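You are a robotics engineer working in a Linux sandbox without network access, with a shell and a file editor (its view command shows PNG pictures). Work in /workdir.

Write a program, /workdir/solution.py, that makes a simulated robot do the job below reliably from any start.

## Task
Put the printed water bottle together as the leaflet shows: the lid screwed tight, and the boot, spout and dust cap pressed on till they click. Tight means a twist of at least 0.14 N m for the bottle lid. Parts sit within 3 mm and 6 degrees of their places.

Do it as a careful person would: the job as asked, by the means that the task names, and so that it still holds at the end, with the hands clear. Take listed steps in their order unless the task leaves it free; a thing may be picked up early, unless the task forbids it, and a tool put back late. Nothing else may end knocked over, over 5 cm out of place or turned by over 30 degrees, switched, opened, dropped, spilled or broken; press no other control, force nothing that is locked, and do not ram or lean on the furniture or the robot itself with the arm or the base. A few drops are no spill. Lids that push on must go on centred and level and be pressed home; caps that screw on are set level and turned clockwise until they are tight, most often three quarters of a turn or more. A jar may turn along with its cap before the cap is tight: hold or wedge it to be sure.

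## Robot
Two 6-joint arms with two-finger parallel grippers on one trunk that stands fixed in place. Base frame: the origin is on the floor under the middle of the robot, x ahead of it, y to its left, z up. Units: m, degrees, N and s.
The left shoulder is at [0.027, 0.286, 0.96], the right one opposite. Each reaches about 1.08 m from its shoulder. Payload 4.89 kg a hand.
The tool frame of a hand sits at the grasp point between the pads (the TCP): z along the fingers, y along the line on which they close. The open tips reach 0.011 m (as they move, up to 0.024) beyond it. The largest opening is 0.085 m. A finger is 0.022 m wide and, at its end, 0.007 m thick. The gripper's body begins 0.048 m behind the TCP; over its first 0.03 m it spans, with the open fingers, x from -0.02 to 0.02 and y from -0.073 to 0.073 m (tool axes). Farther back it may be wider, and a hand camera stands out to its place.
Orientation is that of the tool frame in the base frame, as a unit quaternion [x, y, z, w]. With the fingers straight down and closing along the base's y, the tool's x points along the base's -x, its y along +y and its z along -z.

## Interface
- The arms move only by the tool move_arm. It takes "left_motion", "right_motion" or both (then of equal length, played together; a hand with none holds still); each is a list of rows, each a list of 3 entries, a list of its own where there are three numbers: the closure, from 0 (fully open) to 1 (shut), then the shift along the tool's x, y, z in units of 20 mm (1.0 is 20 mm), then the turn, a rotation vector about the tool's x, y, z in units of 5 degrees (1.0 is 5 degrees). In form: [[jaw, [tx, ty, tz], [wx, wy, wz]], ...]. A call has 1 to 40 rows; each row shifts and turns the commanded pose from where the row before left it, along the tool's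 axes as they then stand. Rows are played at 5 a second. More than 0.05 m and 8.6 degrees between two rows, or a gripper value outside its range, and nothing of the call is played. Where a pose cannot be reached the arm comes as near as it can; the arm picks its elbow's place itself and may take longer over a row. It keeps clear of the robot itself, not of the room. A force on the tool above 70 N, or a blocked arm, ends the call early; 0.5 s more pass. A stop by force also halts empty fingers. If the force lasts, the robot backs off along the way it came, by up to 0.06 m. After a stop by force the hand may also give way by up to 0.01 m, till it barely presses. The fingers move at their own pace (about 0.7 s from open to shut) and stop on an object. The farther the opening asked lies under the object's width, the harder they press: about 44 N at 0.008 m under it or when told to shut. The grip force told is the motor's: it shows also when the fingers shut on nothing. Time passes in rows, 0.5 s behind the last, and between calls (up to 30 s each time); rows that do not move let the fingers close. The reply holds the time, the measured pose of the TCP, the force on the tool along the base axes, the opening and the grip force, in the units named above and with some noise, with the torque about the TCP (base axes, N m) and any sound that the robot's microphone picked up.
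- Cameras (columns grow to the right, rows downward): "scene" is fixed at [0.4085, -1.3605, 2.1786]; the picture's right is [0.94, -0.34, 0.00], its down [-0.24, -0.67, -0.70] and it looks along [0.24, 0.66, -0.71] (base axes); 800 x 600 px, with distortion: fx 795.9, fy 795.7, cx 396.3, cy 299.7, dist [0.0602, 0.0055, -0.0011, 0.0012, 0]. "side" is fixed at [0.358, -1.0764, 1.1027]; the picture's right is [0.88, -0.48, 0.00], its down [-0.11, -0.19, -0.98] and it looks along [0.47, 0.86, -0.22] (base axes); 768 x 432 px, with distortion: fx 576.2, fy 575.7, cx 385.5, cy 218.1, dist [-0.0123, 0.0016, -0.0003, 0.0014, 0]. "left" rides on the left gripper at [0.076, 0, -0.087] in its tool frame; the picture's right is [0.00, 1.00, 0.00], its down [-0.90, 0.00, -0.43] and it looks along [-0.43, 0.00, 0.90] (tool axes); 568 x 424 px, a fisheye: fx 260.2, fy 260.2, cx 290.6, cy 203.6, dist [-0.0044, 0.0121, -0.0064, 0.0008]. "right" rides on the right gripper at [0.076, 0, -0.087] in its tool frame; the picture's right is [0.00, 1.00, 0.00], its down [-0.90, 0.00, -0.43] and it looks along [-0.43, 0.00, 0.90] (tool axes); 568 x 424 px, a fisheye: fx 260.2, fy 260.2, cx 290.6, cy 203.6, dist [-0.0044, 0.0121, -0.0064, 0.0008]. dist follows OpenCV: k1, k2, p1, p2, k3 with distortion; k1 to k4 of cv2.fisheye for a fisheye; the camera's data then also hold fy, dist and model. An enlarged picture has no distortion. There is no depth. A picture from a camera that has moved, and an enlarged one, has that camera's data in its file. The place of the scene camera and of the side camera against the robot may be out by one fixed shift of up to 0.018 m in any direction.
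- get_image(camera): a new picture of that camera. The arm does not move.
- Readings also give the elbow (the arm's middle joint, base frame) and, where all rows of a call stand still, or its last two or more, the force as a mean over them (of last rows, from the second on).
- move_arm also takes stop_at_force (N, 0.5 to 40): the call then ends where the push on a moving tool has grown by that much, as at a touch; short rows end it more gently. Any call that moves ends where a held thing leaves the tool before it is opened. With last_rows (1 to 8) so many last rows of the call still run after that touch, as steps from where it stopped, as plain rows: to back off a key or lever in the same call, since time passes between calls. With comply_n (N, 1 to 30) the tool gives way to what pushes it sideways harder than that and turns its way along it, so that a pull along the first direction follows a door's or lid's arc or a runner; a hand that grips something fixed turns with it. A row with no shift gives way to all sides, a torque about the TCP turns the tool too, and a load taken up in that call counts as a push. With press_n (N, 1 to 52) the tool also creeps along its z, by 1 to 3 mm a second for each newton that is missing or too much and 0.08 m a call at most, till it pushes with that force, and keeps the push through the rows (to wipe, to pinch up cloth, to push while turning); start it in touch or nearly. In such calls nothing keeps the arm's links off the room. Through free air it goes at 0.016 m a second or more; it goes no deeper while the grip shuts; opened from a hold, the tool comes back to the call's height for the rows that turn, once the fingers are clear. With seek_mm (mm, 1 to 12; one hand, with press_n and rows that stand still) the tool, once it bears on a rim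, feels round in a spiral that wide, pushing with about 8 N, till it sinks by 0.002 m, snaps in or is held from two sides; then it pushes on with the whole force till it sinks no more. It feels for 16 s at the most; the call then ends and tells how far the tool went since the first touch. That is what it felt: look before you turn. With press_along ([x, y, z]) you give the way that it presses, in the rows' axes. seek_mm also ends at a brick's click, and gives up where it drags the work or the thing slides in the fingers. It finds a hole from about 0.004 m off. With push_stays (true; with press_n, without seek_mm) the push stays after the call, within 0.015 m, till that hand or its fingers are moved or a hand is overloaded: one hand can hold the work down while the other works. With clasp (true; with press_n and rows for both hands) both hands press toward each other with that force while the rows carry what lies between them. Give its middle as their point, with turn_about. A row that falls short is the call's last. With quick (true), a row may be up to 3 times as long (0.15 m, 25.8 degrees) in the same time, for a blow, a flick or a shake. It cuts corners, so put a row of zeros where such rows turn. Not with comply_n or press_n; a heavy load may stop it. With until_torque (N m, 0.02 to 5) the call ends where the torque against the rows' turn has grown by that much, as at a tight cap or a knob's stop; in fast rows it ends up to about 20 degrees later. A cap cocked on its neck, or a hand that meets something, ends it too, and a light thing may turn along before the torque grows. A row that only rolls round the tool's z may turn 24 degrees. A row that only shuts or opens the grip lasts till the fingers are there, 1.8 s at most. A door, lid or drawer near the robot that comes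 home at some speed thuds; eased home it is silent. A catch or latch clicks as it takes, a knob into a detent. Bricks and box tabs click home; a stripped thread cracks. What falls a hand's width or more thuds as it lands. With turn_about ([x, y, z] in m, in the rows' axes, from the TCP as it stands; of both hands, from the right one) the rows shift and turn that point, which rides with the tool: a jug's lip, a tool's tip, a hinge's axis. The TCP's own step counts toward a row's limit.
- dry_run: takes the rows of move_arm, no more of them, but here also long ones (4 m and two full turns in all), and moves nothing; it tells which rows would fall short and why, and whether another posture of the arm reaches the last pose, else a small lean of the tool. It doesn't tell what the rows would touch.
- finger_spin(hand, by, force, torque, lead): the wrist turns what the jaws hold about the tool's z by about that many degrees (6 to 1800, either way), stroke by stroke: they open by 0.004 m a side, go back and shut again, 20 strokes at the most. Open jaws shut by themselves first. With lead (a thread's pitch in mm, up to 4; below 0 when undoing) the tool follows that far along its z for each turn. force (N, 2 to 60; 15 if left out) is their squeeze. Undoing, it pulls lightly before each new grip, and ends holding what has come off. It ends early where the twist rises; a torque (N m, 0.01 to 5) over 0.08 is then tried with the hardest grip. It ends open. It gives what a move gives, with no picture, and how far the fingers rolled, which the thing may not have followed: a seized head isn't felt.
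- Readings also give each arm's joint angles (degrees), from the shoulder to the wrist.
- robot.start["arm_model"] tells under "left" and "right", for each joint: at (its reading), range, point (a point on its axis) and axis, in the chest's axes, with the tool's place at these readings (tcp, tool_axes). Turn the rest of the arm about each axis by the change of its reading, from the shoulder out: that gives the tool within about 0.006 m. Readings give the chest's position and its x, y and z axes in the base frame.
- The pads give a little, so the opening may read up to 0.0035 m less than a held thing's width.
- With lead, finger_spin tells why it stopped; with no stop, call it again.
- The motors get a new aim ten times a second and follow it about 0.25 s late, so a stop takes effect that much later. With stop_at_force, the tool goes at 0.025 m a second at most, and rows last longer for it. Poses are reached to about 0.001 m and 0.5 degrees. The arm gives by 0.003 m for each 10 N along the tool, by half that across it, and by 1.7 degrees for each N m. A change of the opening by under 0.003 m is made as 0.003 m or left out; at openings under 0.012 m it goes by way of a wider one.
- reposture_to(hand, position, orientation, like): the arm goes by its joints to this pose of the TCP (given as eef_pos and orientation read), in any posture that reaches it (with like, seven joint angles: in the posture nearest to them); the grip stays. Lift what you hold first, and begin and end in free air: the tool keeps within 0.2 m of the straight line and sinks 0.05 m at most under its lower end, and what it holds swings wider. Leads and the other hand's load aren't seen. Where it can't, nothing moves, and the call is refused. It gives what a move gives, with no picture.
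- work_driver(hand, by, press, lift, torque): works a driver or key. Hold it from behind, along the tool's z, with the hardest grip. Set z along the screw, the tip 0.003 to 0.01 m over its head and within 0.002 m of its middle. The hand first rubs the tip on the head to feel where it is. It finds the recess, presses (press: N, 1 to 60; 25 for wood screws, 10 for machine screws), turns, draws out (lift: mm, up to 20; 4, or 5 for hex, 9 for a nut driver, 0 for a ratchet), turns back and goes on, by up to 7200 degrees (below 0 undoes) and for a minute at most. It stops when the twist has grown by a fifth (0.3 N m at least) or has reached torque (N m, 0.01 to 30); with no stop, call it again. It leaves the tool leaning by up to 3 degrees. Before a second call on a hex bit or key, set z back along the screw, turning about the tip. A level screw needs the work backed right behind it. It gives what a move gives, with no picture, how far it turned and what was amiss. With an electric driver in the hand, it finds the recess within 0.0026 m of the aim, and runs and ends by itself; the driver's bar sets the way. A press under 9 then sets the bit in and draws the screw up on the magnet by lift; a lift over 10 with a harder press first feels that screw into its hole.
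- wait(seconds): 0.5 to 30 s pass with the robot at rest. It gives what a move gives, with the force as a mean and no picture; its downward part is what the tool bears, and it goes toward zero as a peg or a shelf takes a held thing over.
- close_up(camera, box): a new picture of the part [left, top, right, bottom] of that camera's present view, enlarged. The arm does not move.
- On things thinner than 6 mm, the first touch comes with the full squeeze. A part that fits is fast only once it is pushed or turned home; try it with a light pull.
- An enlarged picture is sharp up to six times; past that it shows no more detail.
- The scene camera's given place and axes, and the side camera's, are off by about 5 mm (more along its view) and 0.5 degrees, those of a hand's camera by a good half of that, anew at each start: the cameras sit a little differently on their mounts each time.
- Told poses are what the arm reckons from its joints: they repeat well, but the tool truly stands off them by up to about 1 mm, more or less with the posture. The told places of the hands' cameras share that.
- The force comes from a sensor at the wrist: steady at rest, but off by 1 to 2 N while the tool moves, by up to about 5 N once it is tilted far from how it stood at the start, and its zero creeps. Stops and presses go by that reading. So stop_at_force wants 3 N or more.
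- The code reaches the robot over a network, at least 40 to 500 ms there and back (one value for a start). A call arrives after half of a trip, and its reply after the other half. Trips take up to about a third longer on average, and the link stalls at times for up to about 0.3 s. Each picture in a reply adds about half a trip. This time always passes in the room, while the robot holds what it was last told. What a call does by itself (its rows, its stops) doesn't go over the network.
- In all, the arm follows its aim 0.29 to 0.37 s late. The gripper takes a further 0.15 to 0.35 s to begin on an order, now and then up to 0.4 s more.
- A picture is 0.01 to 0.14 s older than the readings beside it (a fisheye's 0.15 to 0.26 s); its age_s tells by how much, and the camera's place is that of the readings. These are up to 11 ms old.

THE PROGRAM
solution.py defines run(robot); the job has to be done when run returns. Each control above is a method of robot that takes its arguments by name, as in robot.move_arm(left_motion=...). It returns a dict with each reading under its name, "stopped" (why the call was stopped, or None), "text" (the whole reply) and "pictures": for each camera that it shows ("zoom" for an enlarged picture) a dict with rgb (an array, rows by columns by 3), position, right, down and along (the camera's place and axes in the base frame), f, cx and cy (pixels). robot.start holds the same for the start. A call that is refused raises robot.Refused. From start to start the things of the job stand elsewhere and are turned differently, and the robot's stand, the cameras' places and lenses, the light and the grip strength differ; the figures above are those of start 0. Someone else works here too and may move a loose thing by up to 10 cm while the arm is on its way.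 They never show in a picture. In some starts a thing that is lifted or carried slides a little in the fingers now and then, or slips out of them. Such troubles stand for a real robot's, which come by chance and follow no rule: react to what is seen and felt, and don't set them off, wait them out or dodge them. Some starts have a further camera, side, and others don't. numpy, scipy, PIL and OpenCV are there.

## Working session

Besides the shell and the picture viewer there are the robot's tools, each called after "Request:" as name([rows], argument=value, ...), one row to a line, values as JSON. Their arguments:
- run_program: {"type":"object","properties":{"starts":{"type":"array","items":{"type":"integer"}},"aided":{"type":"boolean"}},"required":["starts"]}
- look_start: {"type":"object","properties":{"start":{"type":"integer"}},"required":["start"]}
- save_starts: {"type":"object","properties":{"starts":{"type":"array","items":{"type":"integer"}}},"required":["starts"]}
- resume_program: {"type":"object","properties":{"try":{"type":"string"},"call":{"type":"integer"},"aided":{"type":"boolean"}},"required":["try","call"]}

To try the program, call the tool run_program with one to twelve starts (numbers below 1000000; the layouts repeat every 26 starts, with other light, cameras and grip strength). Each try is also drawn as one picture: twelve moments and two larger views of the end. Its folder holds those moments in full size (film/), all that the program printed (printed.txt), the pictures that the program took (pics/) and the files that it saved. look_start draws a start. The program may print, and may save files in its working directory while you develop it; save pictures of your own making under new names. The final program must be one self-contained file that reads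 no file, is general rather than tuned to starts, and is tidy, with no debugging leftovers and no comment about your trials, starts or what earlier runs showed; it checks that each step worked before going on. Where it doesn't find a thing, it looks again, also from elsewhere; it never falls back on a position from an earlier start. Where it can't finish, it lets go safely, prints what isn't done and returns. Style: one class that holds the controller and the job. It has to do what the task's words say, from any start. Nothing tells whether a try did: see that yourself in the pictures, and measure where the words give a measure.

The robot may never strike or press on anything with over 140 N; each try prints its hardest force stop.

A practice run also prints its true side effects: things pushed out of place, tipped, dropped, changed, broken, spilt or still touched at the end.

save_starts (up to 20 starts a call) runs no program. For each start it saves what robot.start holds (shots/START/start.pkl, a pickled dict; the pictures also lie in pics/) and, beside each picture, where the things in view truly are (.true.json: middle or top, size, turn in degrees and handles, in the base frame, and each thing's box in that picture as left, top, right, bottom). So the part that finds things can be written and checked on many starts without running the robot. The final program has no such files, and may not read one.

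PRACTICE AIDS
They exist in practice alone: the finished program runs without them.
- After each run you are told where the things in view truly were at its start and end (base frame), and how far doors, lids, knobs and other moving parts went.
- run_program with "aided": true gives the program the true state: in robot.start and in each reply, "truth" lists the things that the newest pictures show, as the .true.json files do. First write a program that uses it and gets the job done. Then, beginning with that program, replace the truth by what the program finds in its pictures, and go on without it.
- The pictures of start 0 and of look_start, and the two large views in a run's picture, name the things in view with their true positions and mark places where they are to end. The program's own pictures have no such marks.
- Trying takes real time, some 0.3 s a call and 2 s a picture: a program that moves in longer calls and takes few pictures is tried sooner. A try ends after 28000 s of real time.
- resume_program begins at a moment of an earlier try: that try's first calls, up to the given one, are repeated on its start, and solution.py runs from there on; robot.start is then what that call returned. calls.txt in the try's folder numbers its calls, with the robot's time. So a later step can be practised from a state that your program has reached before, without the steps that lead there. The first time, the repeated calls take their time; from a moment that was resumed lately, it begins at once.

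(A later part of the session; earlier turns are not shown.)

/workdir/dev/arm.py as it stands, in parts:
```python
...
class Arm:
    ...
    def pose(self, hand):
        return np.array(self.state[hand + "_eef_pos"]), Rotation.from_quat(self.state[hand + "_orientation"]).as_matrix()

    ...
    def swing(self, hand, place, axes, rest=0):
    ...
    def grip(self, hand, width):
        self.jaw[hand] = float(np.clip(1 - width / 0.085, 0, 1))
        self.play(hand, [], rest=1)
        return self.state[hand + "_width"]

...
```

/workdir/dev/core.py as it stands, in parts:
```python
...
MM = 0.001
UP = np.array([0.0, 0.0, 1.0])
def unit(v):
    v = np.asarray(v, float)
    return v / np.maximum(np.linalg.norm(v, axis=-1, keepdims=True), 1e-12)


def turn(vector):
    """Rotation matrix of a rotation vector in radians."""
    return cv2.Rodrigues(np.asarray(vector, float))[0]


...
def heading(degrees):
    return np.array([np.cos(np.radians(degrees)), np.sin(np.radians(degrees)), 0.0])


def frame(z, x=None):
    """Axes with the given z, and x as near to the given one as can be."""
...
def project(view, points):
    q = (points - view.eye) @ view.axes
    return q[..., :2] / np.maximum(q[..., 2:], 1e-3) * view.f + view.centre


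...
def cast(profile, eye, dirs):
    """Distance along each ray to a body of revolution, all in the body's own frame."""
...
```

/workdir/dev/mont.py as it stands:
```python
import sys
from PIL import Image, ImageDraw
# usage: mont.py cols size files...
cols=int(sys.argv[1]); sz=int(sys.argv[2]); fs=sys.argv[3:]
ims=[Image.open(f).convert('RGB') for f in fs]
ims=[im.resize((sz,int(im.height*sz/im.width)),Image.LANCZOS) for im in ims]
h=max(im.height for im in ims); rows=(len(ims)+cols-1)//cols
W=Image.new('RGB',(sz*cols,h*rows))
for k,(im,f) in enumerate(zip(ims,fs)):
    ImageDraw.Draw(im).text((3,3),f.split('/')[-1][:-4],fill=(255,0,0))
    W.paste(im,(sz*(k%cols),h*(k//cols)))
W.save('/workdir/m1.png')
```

View /workdir/m1.png

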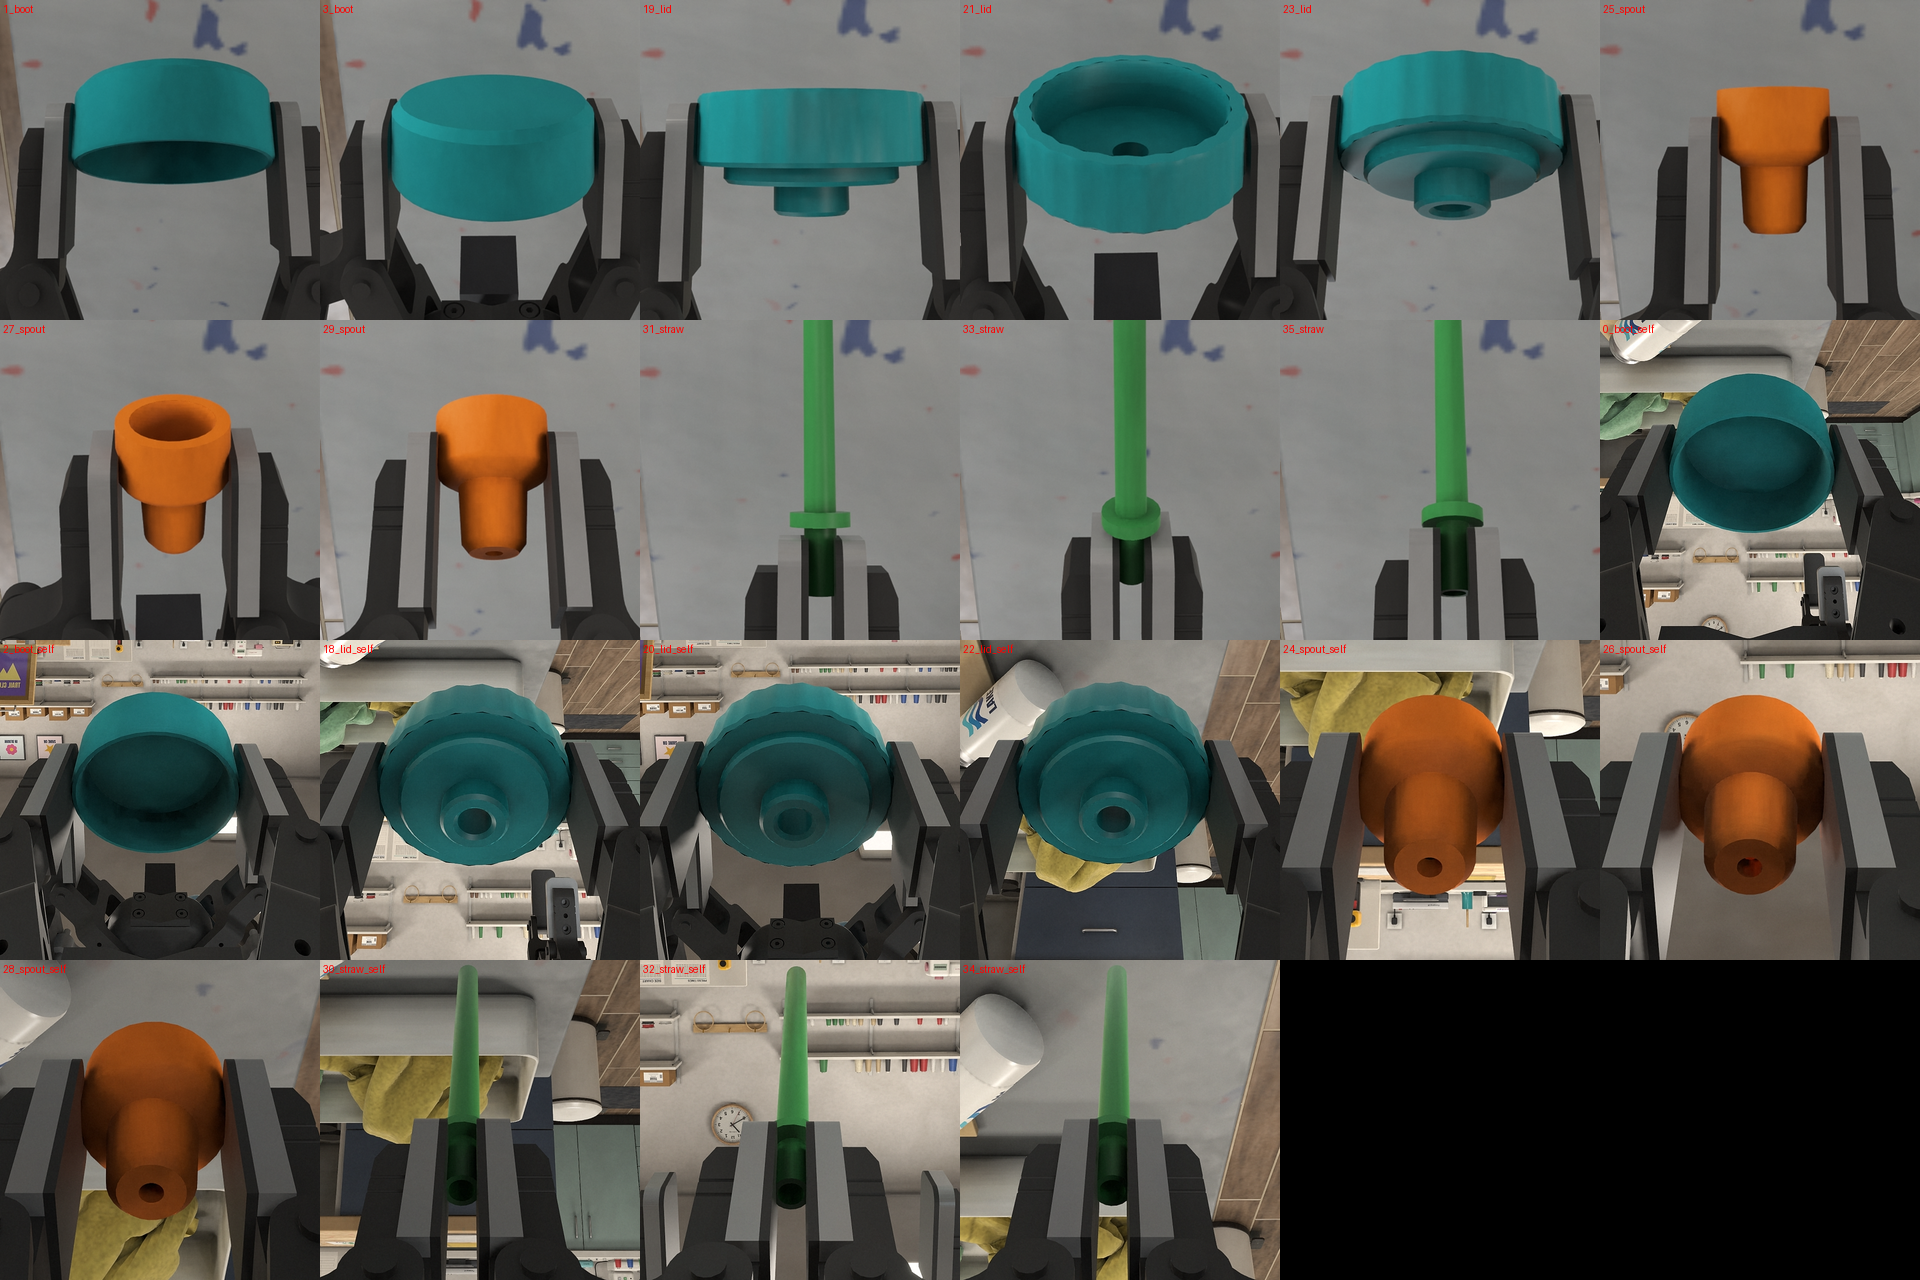

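```bash
cd /workdir; cat > dev/fitv.py <<'E'
from core import *
def make_view(shot, fix=np.zeros(6)):
    axes = np.column_stack([shot["right"], shot["down"], shot["along"]])
    u, _, vt = np.linalg.svd(axes); axes = u @ vt
    image = cv2.GaussianBlur(shot["rgb"].astype(np.float32), (0, 0), 0.9)
    return Rec(eye=np.array(shot["position"]) + axes @ fix[:3], axes=axes @ turn(fix[3:]), f=shot["f"],
               centre=np.array([shot["cx"], shot["cy"]]) + OFF, image=image, told=(np.array(shot["position"]),axes))
OFF=0.0
def outline(profile, place, axis, view, spacing=7):
    axes = frame(axis)
    eye = (view.eye - place) @ axes
    step = np.diff(profile, axis=0)
    normal = unit(step[:, ::-1] * [1, -1])
    gap = spacing * np.linalg.norm(eye) / view.f
    rho, towards = np.hypot(*eye[:2]), np.arctan2(eye[1], eye[0])
    where, phi, out, line = [], [], [], []
    for i, (r, z) in enumerate(profile[:-1]):
        before, after = normal[i - 1], normal[i]
        if r > 0:
            a = np.linspace(0, 2 * np.pi, int(2 * np.pi * r / gap) + 6, endpoint=False)
            sight = np.column_stack([rho * np.cos(a - towards) - r, np.full(len(a), eye[2] - z)])
            front = (sight @ before > 0).astype(int) + (sight @ after > 0)
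            convex = before[0] * after[1] > before[1] * after[0]
            a = a[((front == 1) & convex) | ((front == 2) & (before @ after < 0.8))]
            where += [np.full(len(a), i)]; phi += [a]; out += [np.tile(unit(before + after), (len(a), 1))]; line += [np.zeros(len(a), bool)]
        if after[0] > 0.05:
            cosine = (r - after[1] / after[0] * (eye[2] - z)) / rho
            count = int(np.linalg.norm(step[i]) / gap)
            if abs(cosine) < 1 and count:
                for side in (-1, 1):
                    where += [i + (np.arange(count) + 0.5) / count]; phi += [np.full(count, towards + side * np.arccos(cosine))]
                    out += [np.tile(after, (count, 1))]; line += [np.ones(count, bool)]
    where, phi, out, line = map(np.concatenate, (where, phi, out, line))
    radial = np.column_stack([np.cos(phi), np.sin(phi), 0 * phi])
    def lift(rz): return radial * rz[:, :1] + UP * rz[:, 1:]
    points = lift(np.column_stack([np.interp(where, np.arange(len(profile)), c) for c in profile.T]))
    tangent = np.where(line[:, None], lift(step[where.astype(int)]), np.cross(UP, radial))
    out = lift(out)
    sight = points + 0.05 * MM * out - eye
    across = unit(np.cross(tangent, sight))
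    across *= np.where((across * out).sum(1) < 0, -1, 1)[:, None]
    seen = cast(profile, eye, unit(sight)) > np.linalg.norm(sight, axis=1) - 0.3 * MM
    points, tangent, across, where, phi = points[seen], tangent[seen], across[seen], where[seen], phi[seen]
    rim = np.isinf(cast(profile, eye, unit(points + 0.25 * MM * across - eye)))
    world = place + points @ axes.T
    pixels = project(view, world)
    along = unit(project(view, world + MM * unit(tangent) @ axes.T) - pixels)
    normals = along[:, ::-1] * [1, -1]
    normals *= np.where(((project(view, world + MM * across @ axes.T) - pixels) * normals).sum(1) < 0, -1, 1)[:, None]
    return Rec(world=world, pixels=pixels, normals=normals, rim=rim, where=where, phi=phi)
def strips(image, o, reach):
    s = np.arange(-reach - 1, reach + 2)
    total = 0
    for t in (-2, 0, 2):
        xy = (o.pixels[:, None] + s[:, None] * o.normals[:, None] + t * (o.normals[:, ::-1] * [1, -1])[:, None]).astype(np.float32)
        total = total + cv2.remap(image, xy[..., 0], xy[..., 1], cv2.INTER_LINEAR, borderMode=cv2.BORDER_REPLICATE)
    return total / 3
def search(view, o, reach):
    c = strips(view.image, o, reach)
    g = np.linalg.norm(c[:, 2:] - c[:, :-2], axis=2) / 2
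    s = np.arange(-reach, reach + 1)
    score = g * np.exp(-0.5 * (s / (0.6*reach)) ** 2)
    peak = (g[:, 1:-1] >= g[:, 2:]) & (g[:, 1:-1] >= g[:, :-2])
    k = 1 + np.argmax(score[:, 1:-1] * peak, 1); n = np.arange(len(k))
    a, b, c = g[n, k - 1], g[n, k], g[n, k + 1]
    off = s[k] + np.clip(0.5 * (a - c) / np.minimum(a - 2 * b + c, -1e-6), -0.5, 0.5)
    inside = np.all((o.pixels > 3) & (o.pixels < np.array(view.image.shape[1::-1]) - 4), 1)
    return off, np.clip((b - 1.0) / 6, 0, 1) * inside * peak.any(1)
def draw(view, outs, scale=1):
    im = cv2.resize(np.clip(view.image*1.2,0,255).astype(np.uint8), None, fx=scale, fy=scale, interpolation=cv2.INTER_CUBIC)
    for o in outs:
        for p, r in zip(o.pixels, o.rim):
            cv2.circle(im, tuple(int(x) for x in ((p+0.5) * scale-0.5) * 8), 8, (255, 0, 0) if r else (255, 255, 0), -1, cv2.LINE_AA, 3)
    return im
def sheet(ims, cols, size=None, name='/workdir/m1.png'):
    from PIL import Image
    if size: ims=[cv2.resize(i,(size,int(size*i.shape[0]/i.shape[1])),interpolation=cv2.INTER_AREA) for i in ims]
    h=max(i.shape[0] for i in ims); w=max(i.shape[1] for i in ims); rows=(len(ims)+cols-1)//cols
    W=np.zeros((h*rows,w*cols,3),np.uint8)
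    for k,i in enumerate(ims): W[h*(k//cols):h*(k//cols)+i.shape[0],w*(k%cols):w*(k%cols)+i.shape[1]]=i
    Image.fromarray(W).save(name)
E
cat > dev/t_cal.py <<'E'
import pickle,sys; sys.path.insert(0,'/workdir/dev')
from fitv import *
from scipy.optimize import least_squares
V=pickle.load(open('/workdir/runs/011_start10/views.pkl','rb'))
def boot(k): 
    R,ri,H,ch=k
    return np.array([(0,0),(R-ch,0),(R,ch),(R,H-0.0),(ri,H),(ri,3),(0,3)])*MM
FIX={}
for hand in ('right','left'):
    S=[v for v in V if v['tag']=='calib' and v['hand']==hand]
    fix=np.zeros(6); P=np.array([0.7,0,0.74]); k=np.array([31,29,20,1.5])
    for it,reach in enumerate([60,60,40,25,15,8,5,4,3,3]):
        C=[]
        for s in S:
            v=make_view(s['shot'],fix); o=outline(boot(k),P,UP,v); off,w=search(v,o,reach)
            w=w*(o.rim|(it>4))*(o.where!=5)
            C.append((v,o,off,w))
        def res(x):
            out=[]; kk=x[9:13] if it>4 else k; pr=boot(kk)
            for v,o,off,w in C:
                u=Rec(eye=v.told[0]+v.told[1]@(x[:3]*MM),axes=v.told[1]@turn(np.radians(x[3:6])),f=v.f,centre=v.centre)
                rz=np.column_stack([np.interp(o.where,np.arange(len(pr)),c) for c in pr.T])
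                W=x[6:9]*MM+np.column_stack([rz[:,0]*np.cos(o.phi),rz[:,0]*np.sin(o.phi),rz[:,1]])@frame(UP).T
                out.append((((project(u,W)-o.pixels)*o.normals).sum(1)-off)*w)
            return np.concatenate(out+[x[:3]/3,x[3:6]/.3,(x[9:]-k)*.1])
        r=least_squares(res,np.r_[fix[:3]/MM,np.degrees(fix[3:]),P/MM,k],loss='soft_l1',f_scale=max(.5,reach/8))
        fix=np.r_[r.x[:3]*MM,np.radians(r.x[3:6])]; P=r.x[6:9]*MM; k=r.x[9:]
    print(hand,np.round(r.x,2),np.median(np.abs(r.fun)))
    i=0
    for v,o,off,w in C: print('  ',np.round(np.median(np.abs(r.fun[i:i+len(w)][w>.5])),2),end=''); i+=len(w)
    print(); FIX[hand]=fix
    if hand=='right': sheet([draw(v,[o]) for v,o,_,_ in C[:6]],3)
pickle.dump(FIX,open('/workdir/tmp/fix10.pkl','wb'))
E
python3 dev/t_cal.py
```

```text
right [-1.9300e+00  2.0800e+00 -2.8200e+00  9.1000e-01  1.0600e+00  1.7000e-01
  6.9994e+02  3.4000e-01  7.3911e+02  3.1010e+01  2.9610e+01  2.0590e+01
  9.1000e-01] 0.14358680042084115
   0.59   0.93   0.42   0.83   0.84   0.95   1.46
left [-5.9600e+00  4.8000e-01 -2.8200e+00  5.0000e-01  1.4200e+00  1.1000e-01
  7.0158e+02  0.0000e+00  7.3800e+02  3.0920e+01  2.9520e+01  2.0480e+01
  1.0200e+00] 0.08991900722619665
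   0.57   0.93   0.46   0.74   0.66   1.12   1.25
```

View /workdir/m1.png

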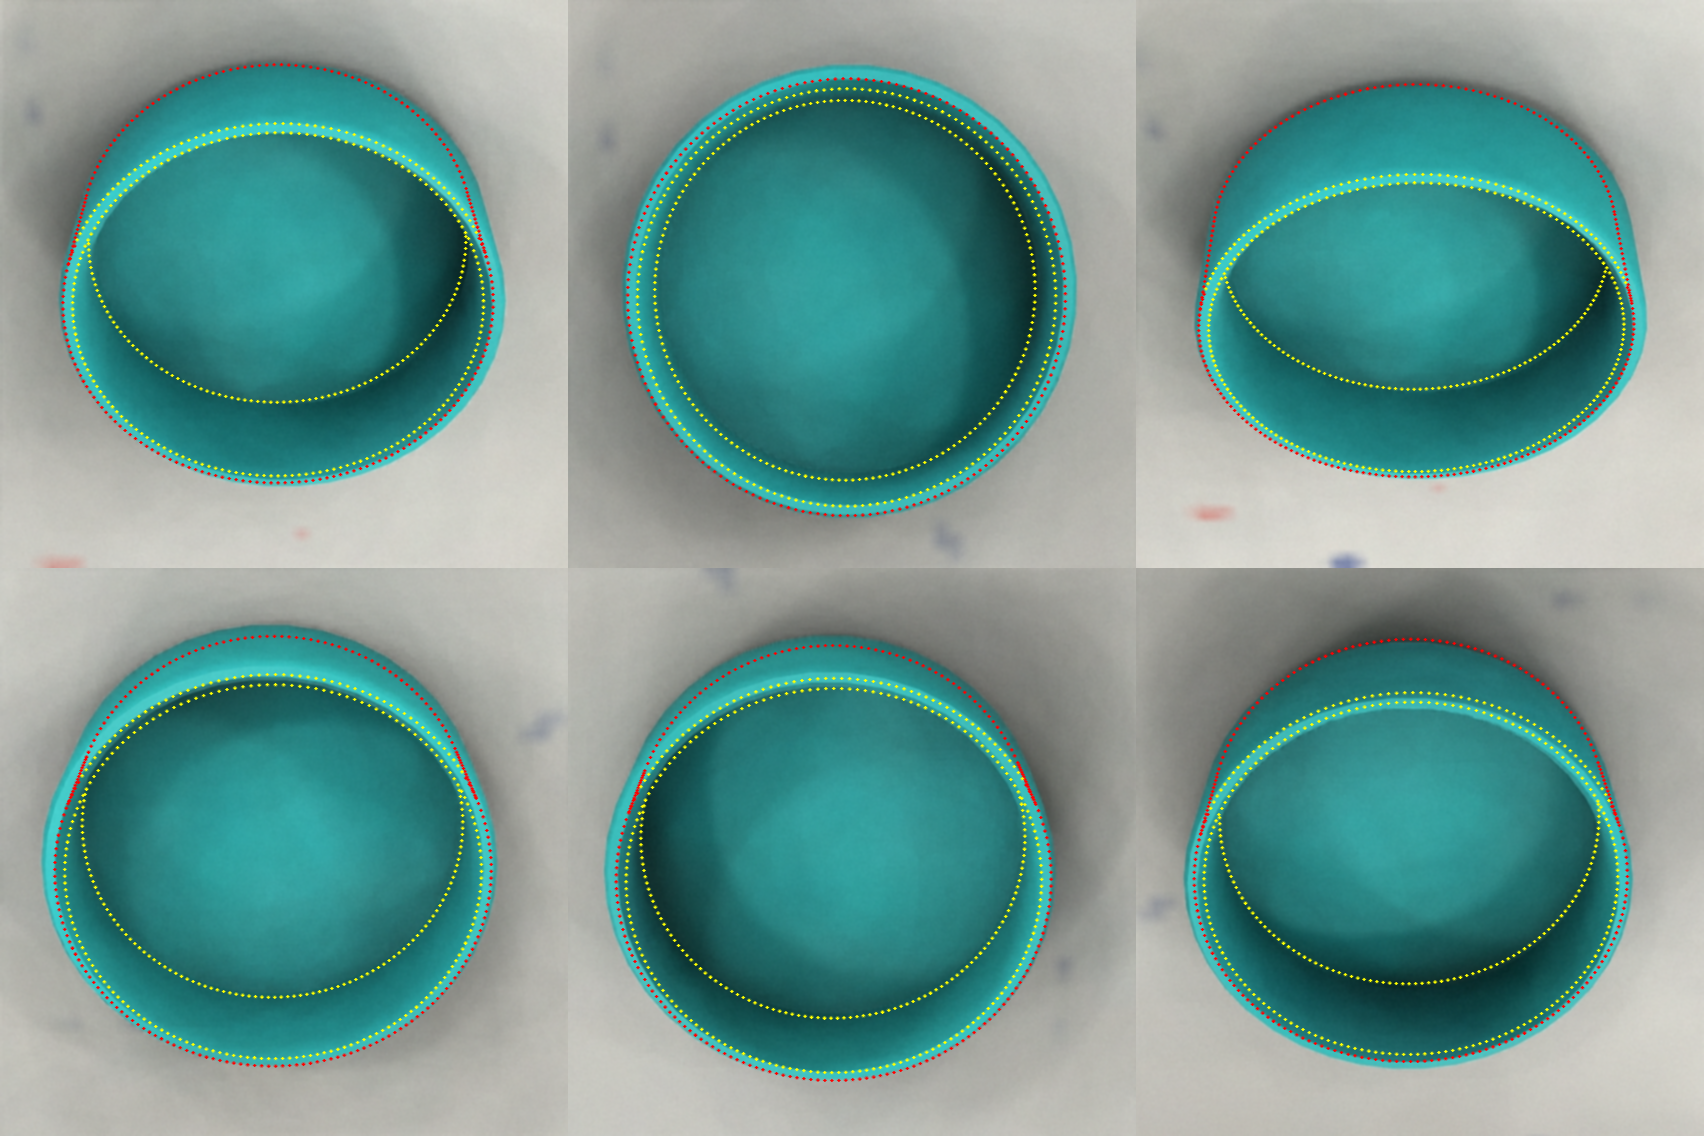

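```bash
cd /workdir; cat >> dev/fitv.py <<'E'
def chroma(image, white):
    l = np.log(image / white + 0.04)
    return l[..., 1] - l[..., 0], l[..., 2] - l[..., 1]
def ramp(x, a, b): return np.clip((x - a) / (b - a), 0, 1)
LIKE = dict(teal=lambda a, b: ramp(a, .25, .65) * ramp(b, -.5, -.25) * ramp(b, .5, .3),
            orange=lambda a, b: ramp(a, -.25, -.5) * ramp(b, -.3, -.6),
            yellow=lambda a, b: ramp(b, -.5, -.9) * ramp(a, -.45, -.3) * ramp(a, .3, .1),
            green=lambda a, b: ramp(a, .2, .5) * ramp(b, -.2, -.45),
            cap=lambda a, b: ramp(a + b, -0.5, 0.5))
def search(view, o, reach, like=None):
    c = strips(view.image, o, reach)
    g = np.linalg.norm(c[:, 2:] - c[:, :-2], axis=2) / 2
    s = np.arange(-reach, reach + 1)
    score = g.copy()
    if like:
        l = LIKE[like](*chroma(strips(view.image, o, reach + 4), np.array([140., 140, 140], np.float32)))
        drop = np.clip(l[:, :-10] + l[:, 2:-8] - l[:, 8:-2] - l[:, 10:], 0, 1)
        score = np.where(o.rim[:, None], np.minimum(g, 10) * drop + 0.01 * g, g)
    peak = (g[:, 1:-1] >= g[:, 2:]) & (g[:, 1:-1] >= g[:, :-2])
    k = 1 + np.argmax((score * np.exp(-0.5 * (s / (0.7*reach)) ** 2))[:, 1:-1] * peak, 1); n = np.arange(len(k))
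    a, b, c = g[n, k - 1], g[n, k], g[n, k + 1]
    off = s[k] + np.clip(0.5 * (a - c) / np.minimum(a - 2 * b + c, -1e-6), -0.5, 0.5)
    inside = np.all((o.pixels > 3) & (o.pixels < np.array(view.image.shape[1::-1]) - 4), 1)
    return off, np.clip((score[n,k] - 1.0) / 6, 0, 1) * inside * peak.any(1)
E
sed -i "s/search(v,o,reach)/search(v,o,reach,'teal')/; s/kk=x\[9:13\] if it>4 else k/kk=x[9:13]/; s/\[31,29,20,1.5\]/[32,29,20,1.5]/; s/(x\[9:\]-k)\*.1/(x[9:]-k)*(.1 if it>3 else 100)/; s/^import pickle,sys;/import numpy as np; np.set_printoptions(suppress=True,linewidth=200); import pickle,sys;/; s/\[60,60,40,25,15,8,5,4,3,3\]/[80,80,40,25,20,12,12,8,5,4,3,3]/; s/C\[:6\]\],3)/C[:3]],3)/" dev/t_cal.py; python3 dev/t_cal.py
```

```text
right [  1.95  -0.33   0.56  -0.11  -0.1    0.07 699.86   1.03 741.09  31.24  29.5   19.9    1.62] 0.5069423463941503
   1.0   0.32   1.05   0.83   0.83   0.92   0.88
left [ -2.3   -1.     0.25  -0.3    0.37   0.36 701.47   0.64 740.38  31.2   29.38  19.68   1.83] 0.31043798591484034
   0.7   0.24   0.88   0.61   0.73   0.61   0.64
```

View /workdir/m1.png

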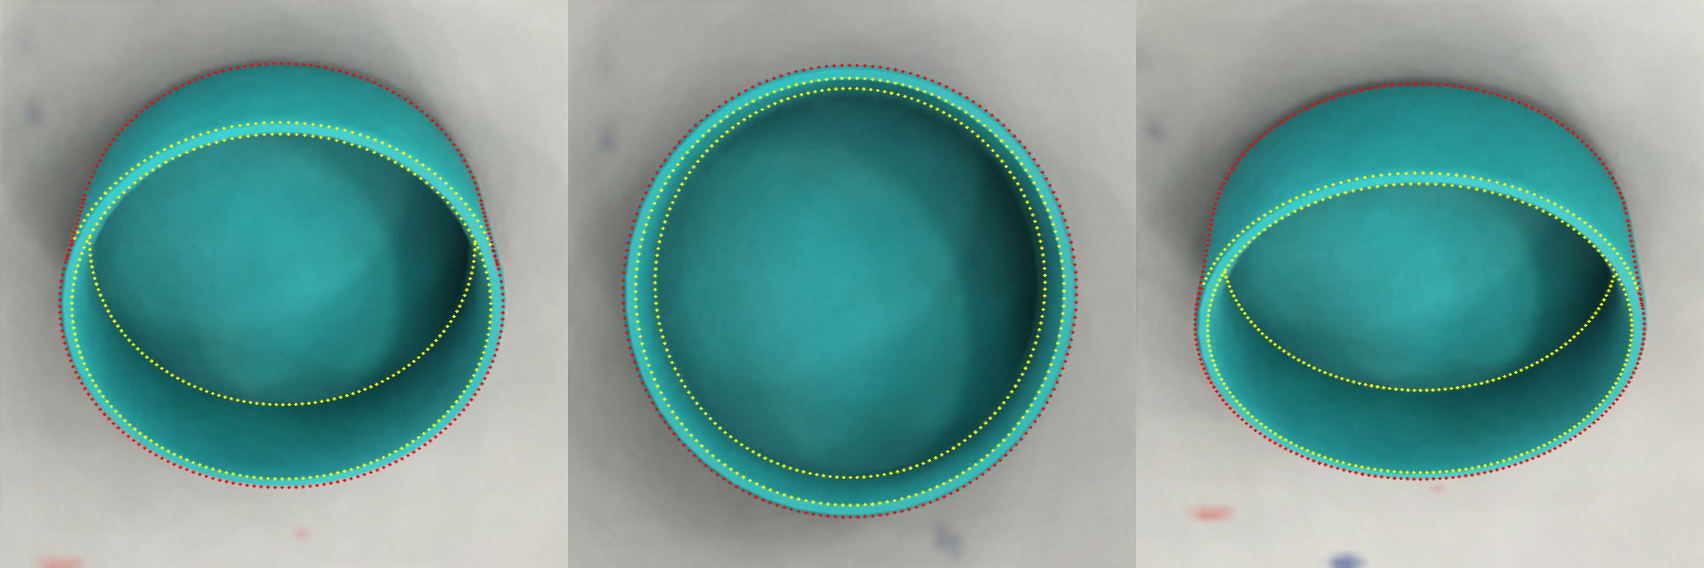

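```bash
cd /workdir; cat > solution.py <<'E'
import sys,os,time,pickle
sys.path.insert(0,'/workdir/dev')
from arm import *
def reach(w): return 0.0112+np.sqrt(0.057**2-(w/2-0.006)**2)-0.04378
def down(yaw,t=0): return frame(-UP,heading(yaw))@turn([0,-np.radians(t),0])
def run(robot):
    a=Arm(robot); out=[]; L=open('log.txt','w')
    TT={t['name']:t for t in robot.start['truth']}
    def T(n):
        TT.update({t['name']:t for t in a.robot.get_image(camera='scene')['truth']}); t=TT[n]; c=np.array(t['centre'])
        if n=='carry loop': c=c-0.0135*heading(t['yaw'])
        return c
    def snap(tag,h,P,rad):
        a.state=robot.wait(seconds=0.5); v=a.snap(h,P,rad); v['tag']=tag; v['other']={k:a.pose(k) for k in ('left','right')}; out.append(v)
    def pick(h,n,w,tip,yaw=180,t=0,sq=(0.008,)):
        c=T(n); a.swing(h,np.array([c[0],c[1],0.92]),down(yaw,max(t,8))); a.grip(h,min(0.085,w+0.016))
        c=T(n); a.line(h,np.array([c[0],c[1],max(0.84,tip+0.06)]),down(yaw,t)); snap(n+'_pre',h,c+[0,0,0.04*(tip>0.8)],0.045)
        p=np.array([c[0],c[1],tip])-down(yaw,t)[:,2]*reach(w); a.line(h,p,down(yaw,t),rest=1); a.line(h,p,down(yaw,t))
        for s in sq: print(n,w-s,a.grip(h,max(0,w-s)),a.state[h+'_grip_force'],file=L)
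        a.line(h,p+[0,0,0.05]); a.swing(h,np.array([c[0]-0.05,c[1],1.0]),down(yaw,t)); return p
    def put(h,p,w,yaw=180,t=0):
        a.swing(h,np.array([p[0]-0.03,p[1],0.99]),down(yaw,t)); a.line(h,p+[0,0,0.05]); a.line(h,p+[0,0,0.01]); a.line(h,p-[0,0,0.001],stop_at_force=4)
        a.grip(h,min(0.085,w+0.016)); a.line(h,p+[0,0,0.05]); a.line(h,np.array([p[0]-0.05,p[1],0.97]))
    def show(h,n,off,rad,tilts=(45,75,25),d=0.19):
        g='left' if h=='right' else 'right'; s=1 if h=='right' else -1
        a.swing(h,np.array([0.68,-0.05*s,1.0]),down(180)); snap(n+'_selfdown',h,a.pose(h)[0]-[0,0,off],rad+0.008)
        for t in tilts:
            z=np.array([0,s*np.sin(np.radians(t)),-np.cos(np.radians(t))]); R=frame(z,-UP)
            P=np.array([0.68,0.0,0.95]); a.swing(h,P-z*off,R)
            eye=P+d*unit([0,s,1.0]); Rl=down(90*s)
            a.swing(g,eye-Rl@[0.076,0,-0.087],Rl); snap(n,g,P,rad)
        a.swing(g,np.array([0.62,0.3*s,1.02]),down(180))
    def calib(h,P):
        for yaw,tilt,ahead,z in [(180,0,0.03,0.82),(180,20,0,0.83),(180,-20,0,0.83),(90,0,0.0,0.82),(0,0,0,0.85),(270,0,0.02,0.82),(310,0,-0.02,0.82)]:
            R=down(yaw)@turn([0,np.radians(tilt),0]); a.swing(h,P+R@[ahead,0,-(z-P[2])],R); snap('calib',h,P,0.04)
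        a.swing(h,np.array([0.62,0.25 if h=='left' else -0.25,1.0]),down(180))
    try:
        a.swing('left',np.array([0.62,0.25,1.02]),down(180)); a.swing('right',np.array([0.62,-0.3,1.02]),down(180))
        p=pick('right','bottle boot',0.063,0.746,200,12,sq=(0.003,0.007))
        put('right',np.array([0.696,0,p[2]]),0.063,200,12); P=np.array([0.70,0,0.75])
        calib('right',P); calib('left',P)
        p=pick('right','dust cap',0.049,0.765,sq=(0.001,0.0045,0.008)); show('right','dust cap',0.018,0.036); put('right',p,0.049); a.swing('right',np.array([0.62,-0.3,1.02]),down(180))
        p=pick('left','carry loop',0.055,0.7545,270,sq=(0.001,0.0045,0.008)); show('left','carry loop',0.018,0.045); put('left',p,0.055,270)
        p=pick('left','sealing ring',0.054,0.753,270,sq=(0.001,0.0045)); show('left','sealing ring',0.018,0.034); put('left',p,0.054,270)
        p=pick('left','printed bottle',0.044,0.856); show('left','printed bottle',0.04,0.04,(45,),0.21); show('left','printed bottle',0.07,0.075,(45,70),0.25); put('left',p,0.044)
    finally:
        pickle.dump(out,open('views.pkl','wb'))
E
```

```text
(no output)
```

Request:
run_program(starts=[7], aided=true)

```text
start 7: the program crashed; ended at 157 s after 105 calls; force stops 0; side effects: none; picture: runs/012_start7/film.png
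truly, at the start (base frame, m): bottle boot middle [0.873, -0.143, 0.75], turned -11.0 degrees; carry loop middle [0.887, 0.069, 0.76], turned -86.0 degrees; sealing ring middle [0.873, 0.258, 0.758], turned -86.0 degrees; drinking straw middle [0.876, -0.447, 0.815], turned -94.0 degrees; printed bottle middle [0.879, 0.171, 0.81], turned -86.0 degrees; bottle lid middle [0.831, -0.346, 0.759], turned 65.0 degrees; drinking spout middle [0.899, -0.399, 0.763], turned -59.0 degrees; dust cap middle [0.833, -0.509, 0.769], turned 50.0 degrees; small yellow t-shirt middle [0.747, 0.458, 0.775], its own corners (two of the hem, then the upper outer ends) [[0.669, 0.451, 0.745], [0.741, 0.461, 0.745], [0.797, 0.357, 0.745], [0.693, 0.533, 0.745]], the middle of its top edge [0.832, 0.433, 0.749], 21% lying open; shirt tote middle [0.852, 0.445, 0.77], turned -90.0 degrees; bottle parts board middle [0.88, 0.157, 0.748], turned -86.0 degrees
truly, at the end (base frame, m): bottle boot middle [0.7, 0.001, 0.75], turned -10.0 degrees; carry loop middle [0.887, 0.069, 0.76], turned -86.0 degrees; sealing ring middle [0.873, 0.258, 0.758], turned -86.0 degrees; drinking straw middle [0.876, -0.447, 0.815], turned -94.0 degrees; printed bottle middle [0.879, 0.171, 0.81], turned -86.0 degrees; bottle lid middle [0.831, -0.346, 0.759], turned 65.0 degrees; drinking spout middle [0.899, -0.399, 0.763], turned -59.0 degrees; dust cap middle [0.833, -0.51, 0.769], turned 49.0 degrees; small yellow t-shirt middle [0.747, 0.458, 0.775], its own corners (two of the hem, then the upper outer ends) [[0.669, 0.451, 0.745], [0.741, 0.461, 0.745], [0.797, 0.357, 0.745], [0.693, 0.533, 0.745]], the middle of its top edge [0.832, 0.433, 0.749], 21% lying open; shirt tote middle [0.852,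 0.445, 0.77], turned -90.0 degrees; bottle parts board middle [0.88, 0.157, 0.748], turned -86.0 degrees; lid parts board middle [0.874, -0.471, 0.764], turned -94.0 degrees; small green t-shirt middle [0.956, 0.452, 0.776], its own corners (two of the hem, then the upper outer ends) [[0.938, 0.444, 0.765], [0.959, 0.438, 0.745], [0.975, 0.512, 0.745], [0.98, 0.348, 0.752]], the middle of its top edge [1.018, 0.448, 0.745], 20% lying open
Traceback (most recent call last):
  File "solution.py", line 43, in run
    p=pick('left','carry loop',0.055,0.7545,270,sq=(0.001,0.0045,0.008)); show('left','carry loop',0.018,0.045); put('left',p,0.055,270)
  File "solution.py", line 16, in pick
    c=T(n); a.swing(h,np.array([c[0],c[1],0.92]),down(yaw,max(t,8))); a.grip(h,min(0.085,w+0.016))
            ~~~~~~~^^^^^^^^^^^^^^^^^^^^^^^^^^^^^^^^^^^^^^^^^^^^^^^^^
  File "/workdir/dev/arm.py", line 95, in swing
    assert goal is not None, (hand, place, axes)
           ^^^^^^^^^^^^^^^^
AssertionError: ('left', array([0.88605829, 0.08246711, 0.92      ]), array([[-1.81909293e-16, -1.00000000e+00,  2.55656839e-17],
       [-9.90268069e-01,  1.83697020e-16,  1.39173101e-01],
       [-1.39173101e-01,  0.00000000e+00, -9.90268069e-01]]))
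```

```bash
cd /workdir; d=$(ls -d runs/* | tail -1); cat $d/log.txt; python3 - $d <<'E'
import pickle,sys; sys.path.insert(0,'dev')
from PIL import Image
V=pickle.load(open(sys.argv[1]+'/views.pkl','rb'))
fs=[]
import os
for i,v in enumerate(V):
    if v['tag']!='calib' and not v['tag'].endswith('pre'):
        f=f"tmp/{i}_{v['tag'].split()[-1]}.png"; Image.fromarray(v['shot']['rgb']).save(f); fs.append(f)
os.system('python3 dev/mont.py 6 320 '+' '.join(fs))
E
```

```text
bottle boot 0.06 0.0605 1.2
bottle boot 0.056 0.0567 2.7
dust cap 0.048 0.0484 0.1
dust cap 0.044500000000000005 0.0471 14.2
dust cap 0.041 0.0459 28.4
```

View /workdir/m1.png

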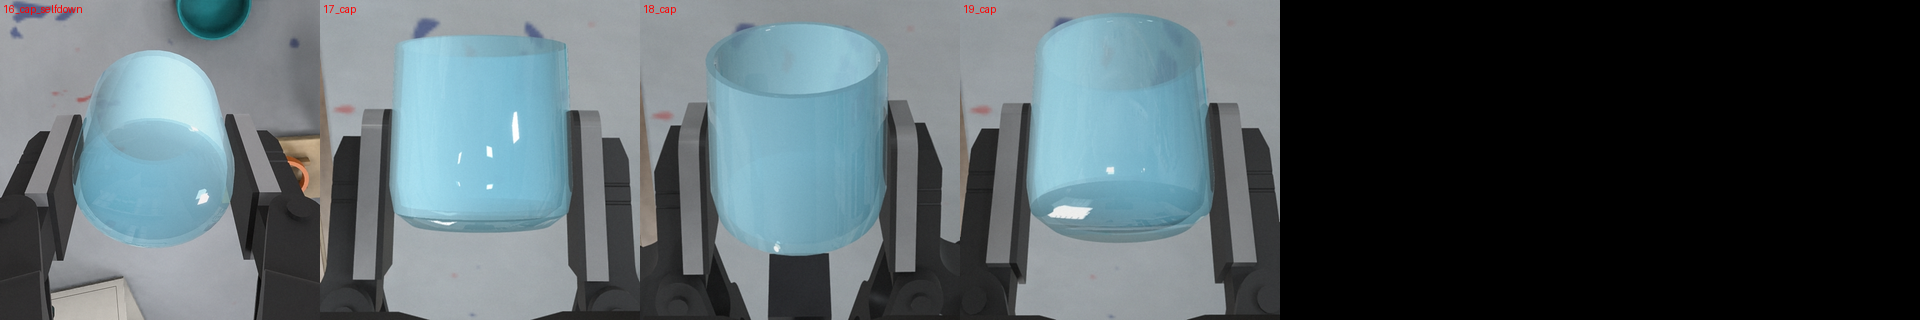

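```bash
cd /workdir; sed -i "/p=pick('right','dust cap'/d" solution.py
```

```text
(no output)
```

Request:
run_program(starts=[5], aided=true)

```text
start 5: the program ran to its end; ended at 255 s after 178 calls; force stops 0; side effects: none; picture: runs/013_start5/film.png
truly, at the start (base frame, m): bottle boot middle [0.889, -0.087, 0.75], turned 0.0 degrees; carry loop middle [0.857, 0.109, 0.76], turned -84.0 degrees; sealing ring middle [0.837, 0.298, 0.758], turned -84.0 degrees; drinking straw middle [0.879, -0.382, 0.815], turned -91.0 degrees; printed bottle middle [0.846, 0.21, 0.81], turned -84.0 degrees; bottle lid middle [0.856, -0.277, 0.76], turned -144.0 degrees; drinking spout middle [0.843, -0.361, 0.763], turned 165.0 degrees; dust cap middle [0.824, -0.52, 0.767], turned 157.0 degrees; small yellow t-shirt middle [0.747, 0.508, 0.775], its own corners (two of the hem, then the upper outer ends) [[0.669, 0.501, 0.745], [0.741, 0.511, 0.745], [0.798, 0.407, 0.745], [0.693, 0.583, 0.745]], the middle of its top edge [0.832, 0.483, 0.749], 21% lying open; lid parts board middle [0.878, -0.406, 0.764], turned -91.0 degrees; bottle parts board middle [0.848, 0.196, 0.748], turned -84.0 degrees
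truly, at the end (base frame, m): bottle boot middle [0.7, 0.0, 0.75], turned -2.0 degrees; carry loop middle [0.856, 0.109, 0.76], turned -88.0 degrees; sealing ring middle [0.828, 0.298, 0.758], turned -84.0 degrees; drinking straw middle [0.879, -0.382, 0.815], turned -91.0 degrees; printed bottle middle [0.826, 0.211, 0.81], turned -76.0 degrees; bottle lid middle [0.856, -0.277, 0.76], turned -144.0 degrees; drinking spout middle [0.843, -0.361, 0.763], turned 165.0 degrees; dust cap middle [0.824, -0.52, 0.767], turned 157.0 degrees; bottle parts board middle [0.848, 0.196, 0.748], turned -84.0 degrees; small yellow t-shirt middle [0.747, 0.508, 0.775], its own corners (two of the hem, then the upper outer ends) [[0.669, 0.501, 0.745], [0.741, 0.511, 0.745], [0.798, 0.407, 0.745], [0.693, 0.583, 0.745]], the middle of its top edge [0.832, 0.483, 0.749], 21% lying open; shirt tote middle [0.852, 0.495, 0.77], turned -90.0 degrees; small green t-shirt middle [0.956, 0.502, 0.776], its own corners (two of the hem, then the upper outer ends) [[0.938, 0.494, 0.765], [0.959, 0.488, 0.745], [0.975, 0.562, 0.745], [0.98, 0.398, 0.752]], the middle of its top edge [1.018, 0.498, 0.745], 20% lying open; lid parts board middle [0.878, -0.406, 0.764], turned -91.0 degrees
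```

```bash
cd /workdir; d=$(ls -d runs/* | tail -1); cat $d/log.txt; python3 - $d <<'E'
import pickle,sys; sys.path.insert(0,'dev')
from PIL import Image
V=pickle.load(open(sys.argv[1]+'/views.pkl','rb'))
fs=[]
import os
for i,v in enumerate(V):
    if v['tag']!='calib' and not v['tag'].endswith('pre'):
        f=f"tmp/{i}_{v['tag'].split()[-1]}.png"; Image.fromarray(v['shot']['rgb']).save(f); fs.append(f)
os.system('python3 dev/mont.py 5 360 '+' '.join(fs))
E
```

```text
bottle boot 0.06 0.0608 1.6
bottle boot 0.056 0.0573 3.0
carry loop 0.054 0.0561 19.8
carry loop 0.0505 0.0561 24.6
carry loop 0.047 0.0561 40.9
sealing ring 0.053 0.0533 0.1
sealing ring 0.0495 0.0493 0.1
printed bottle 0.036 0.045 41.4
```

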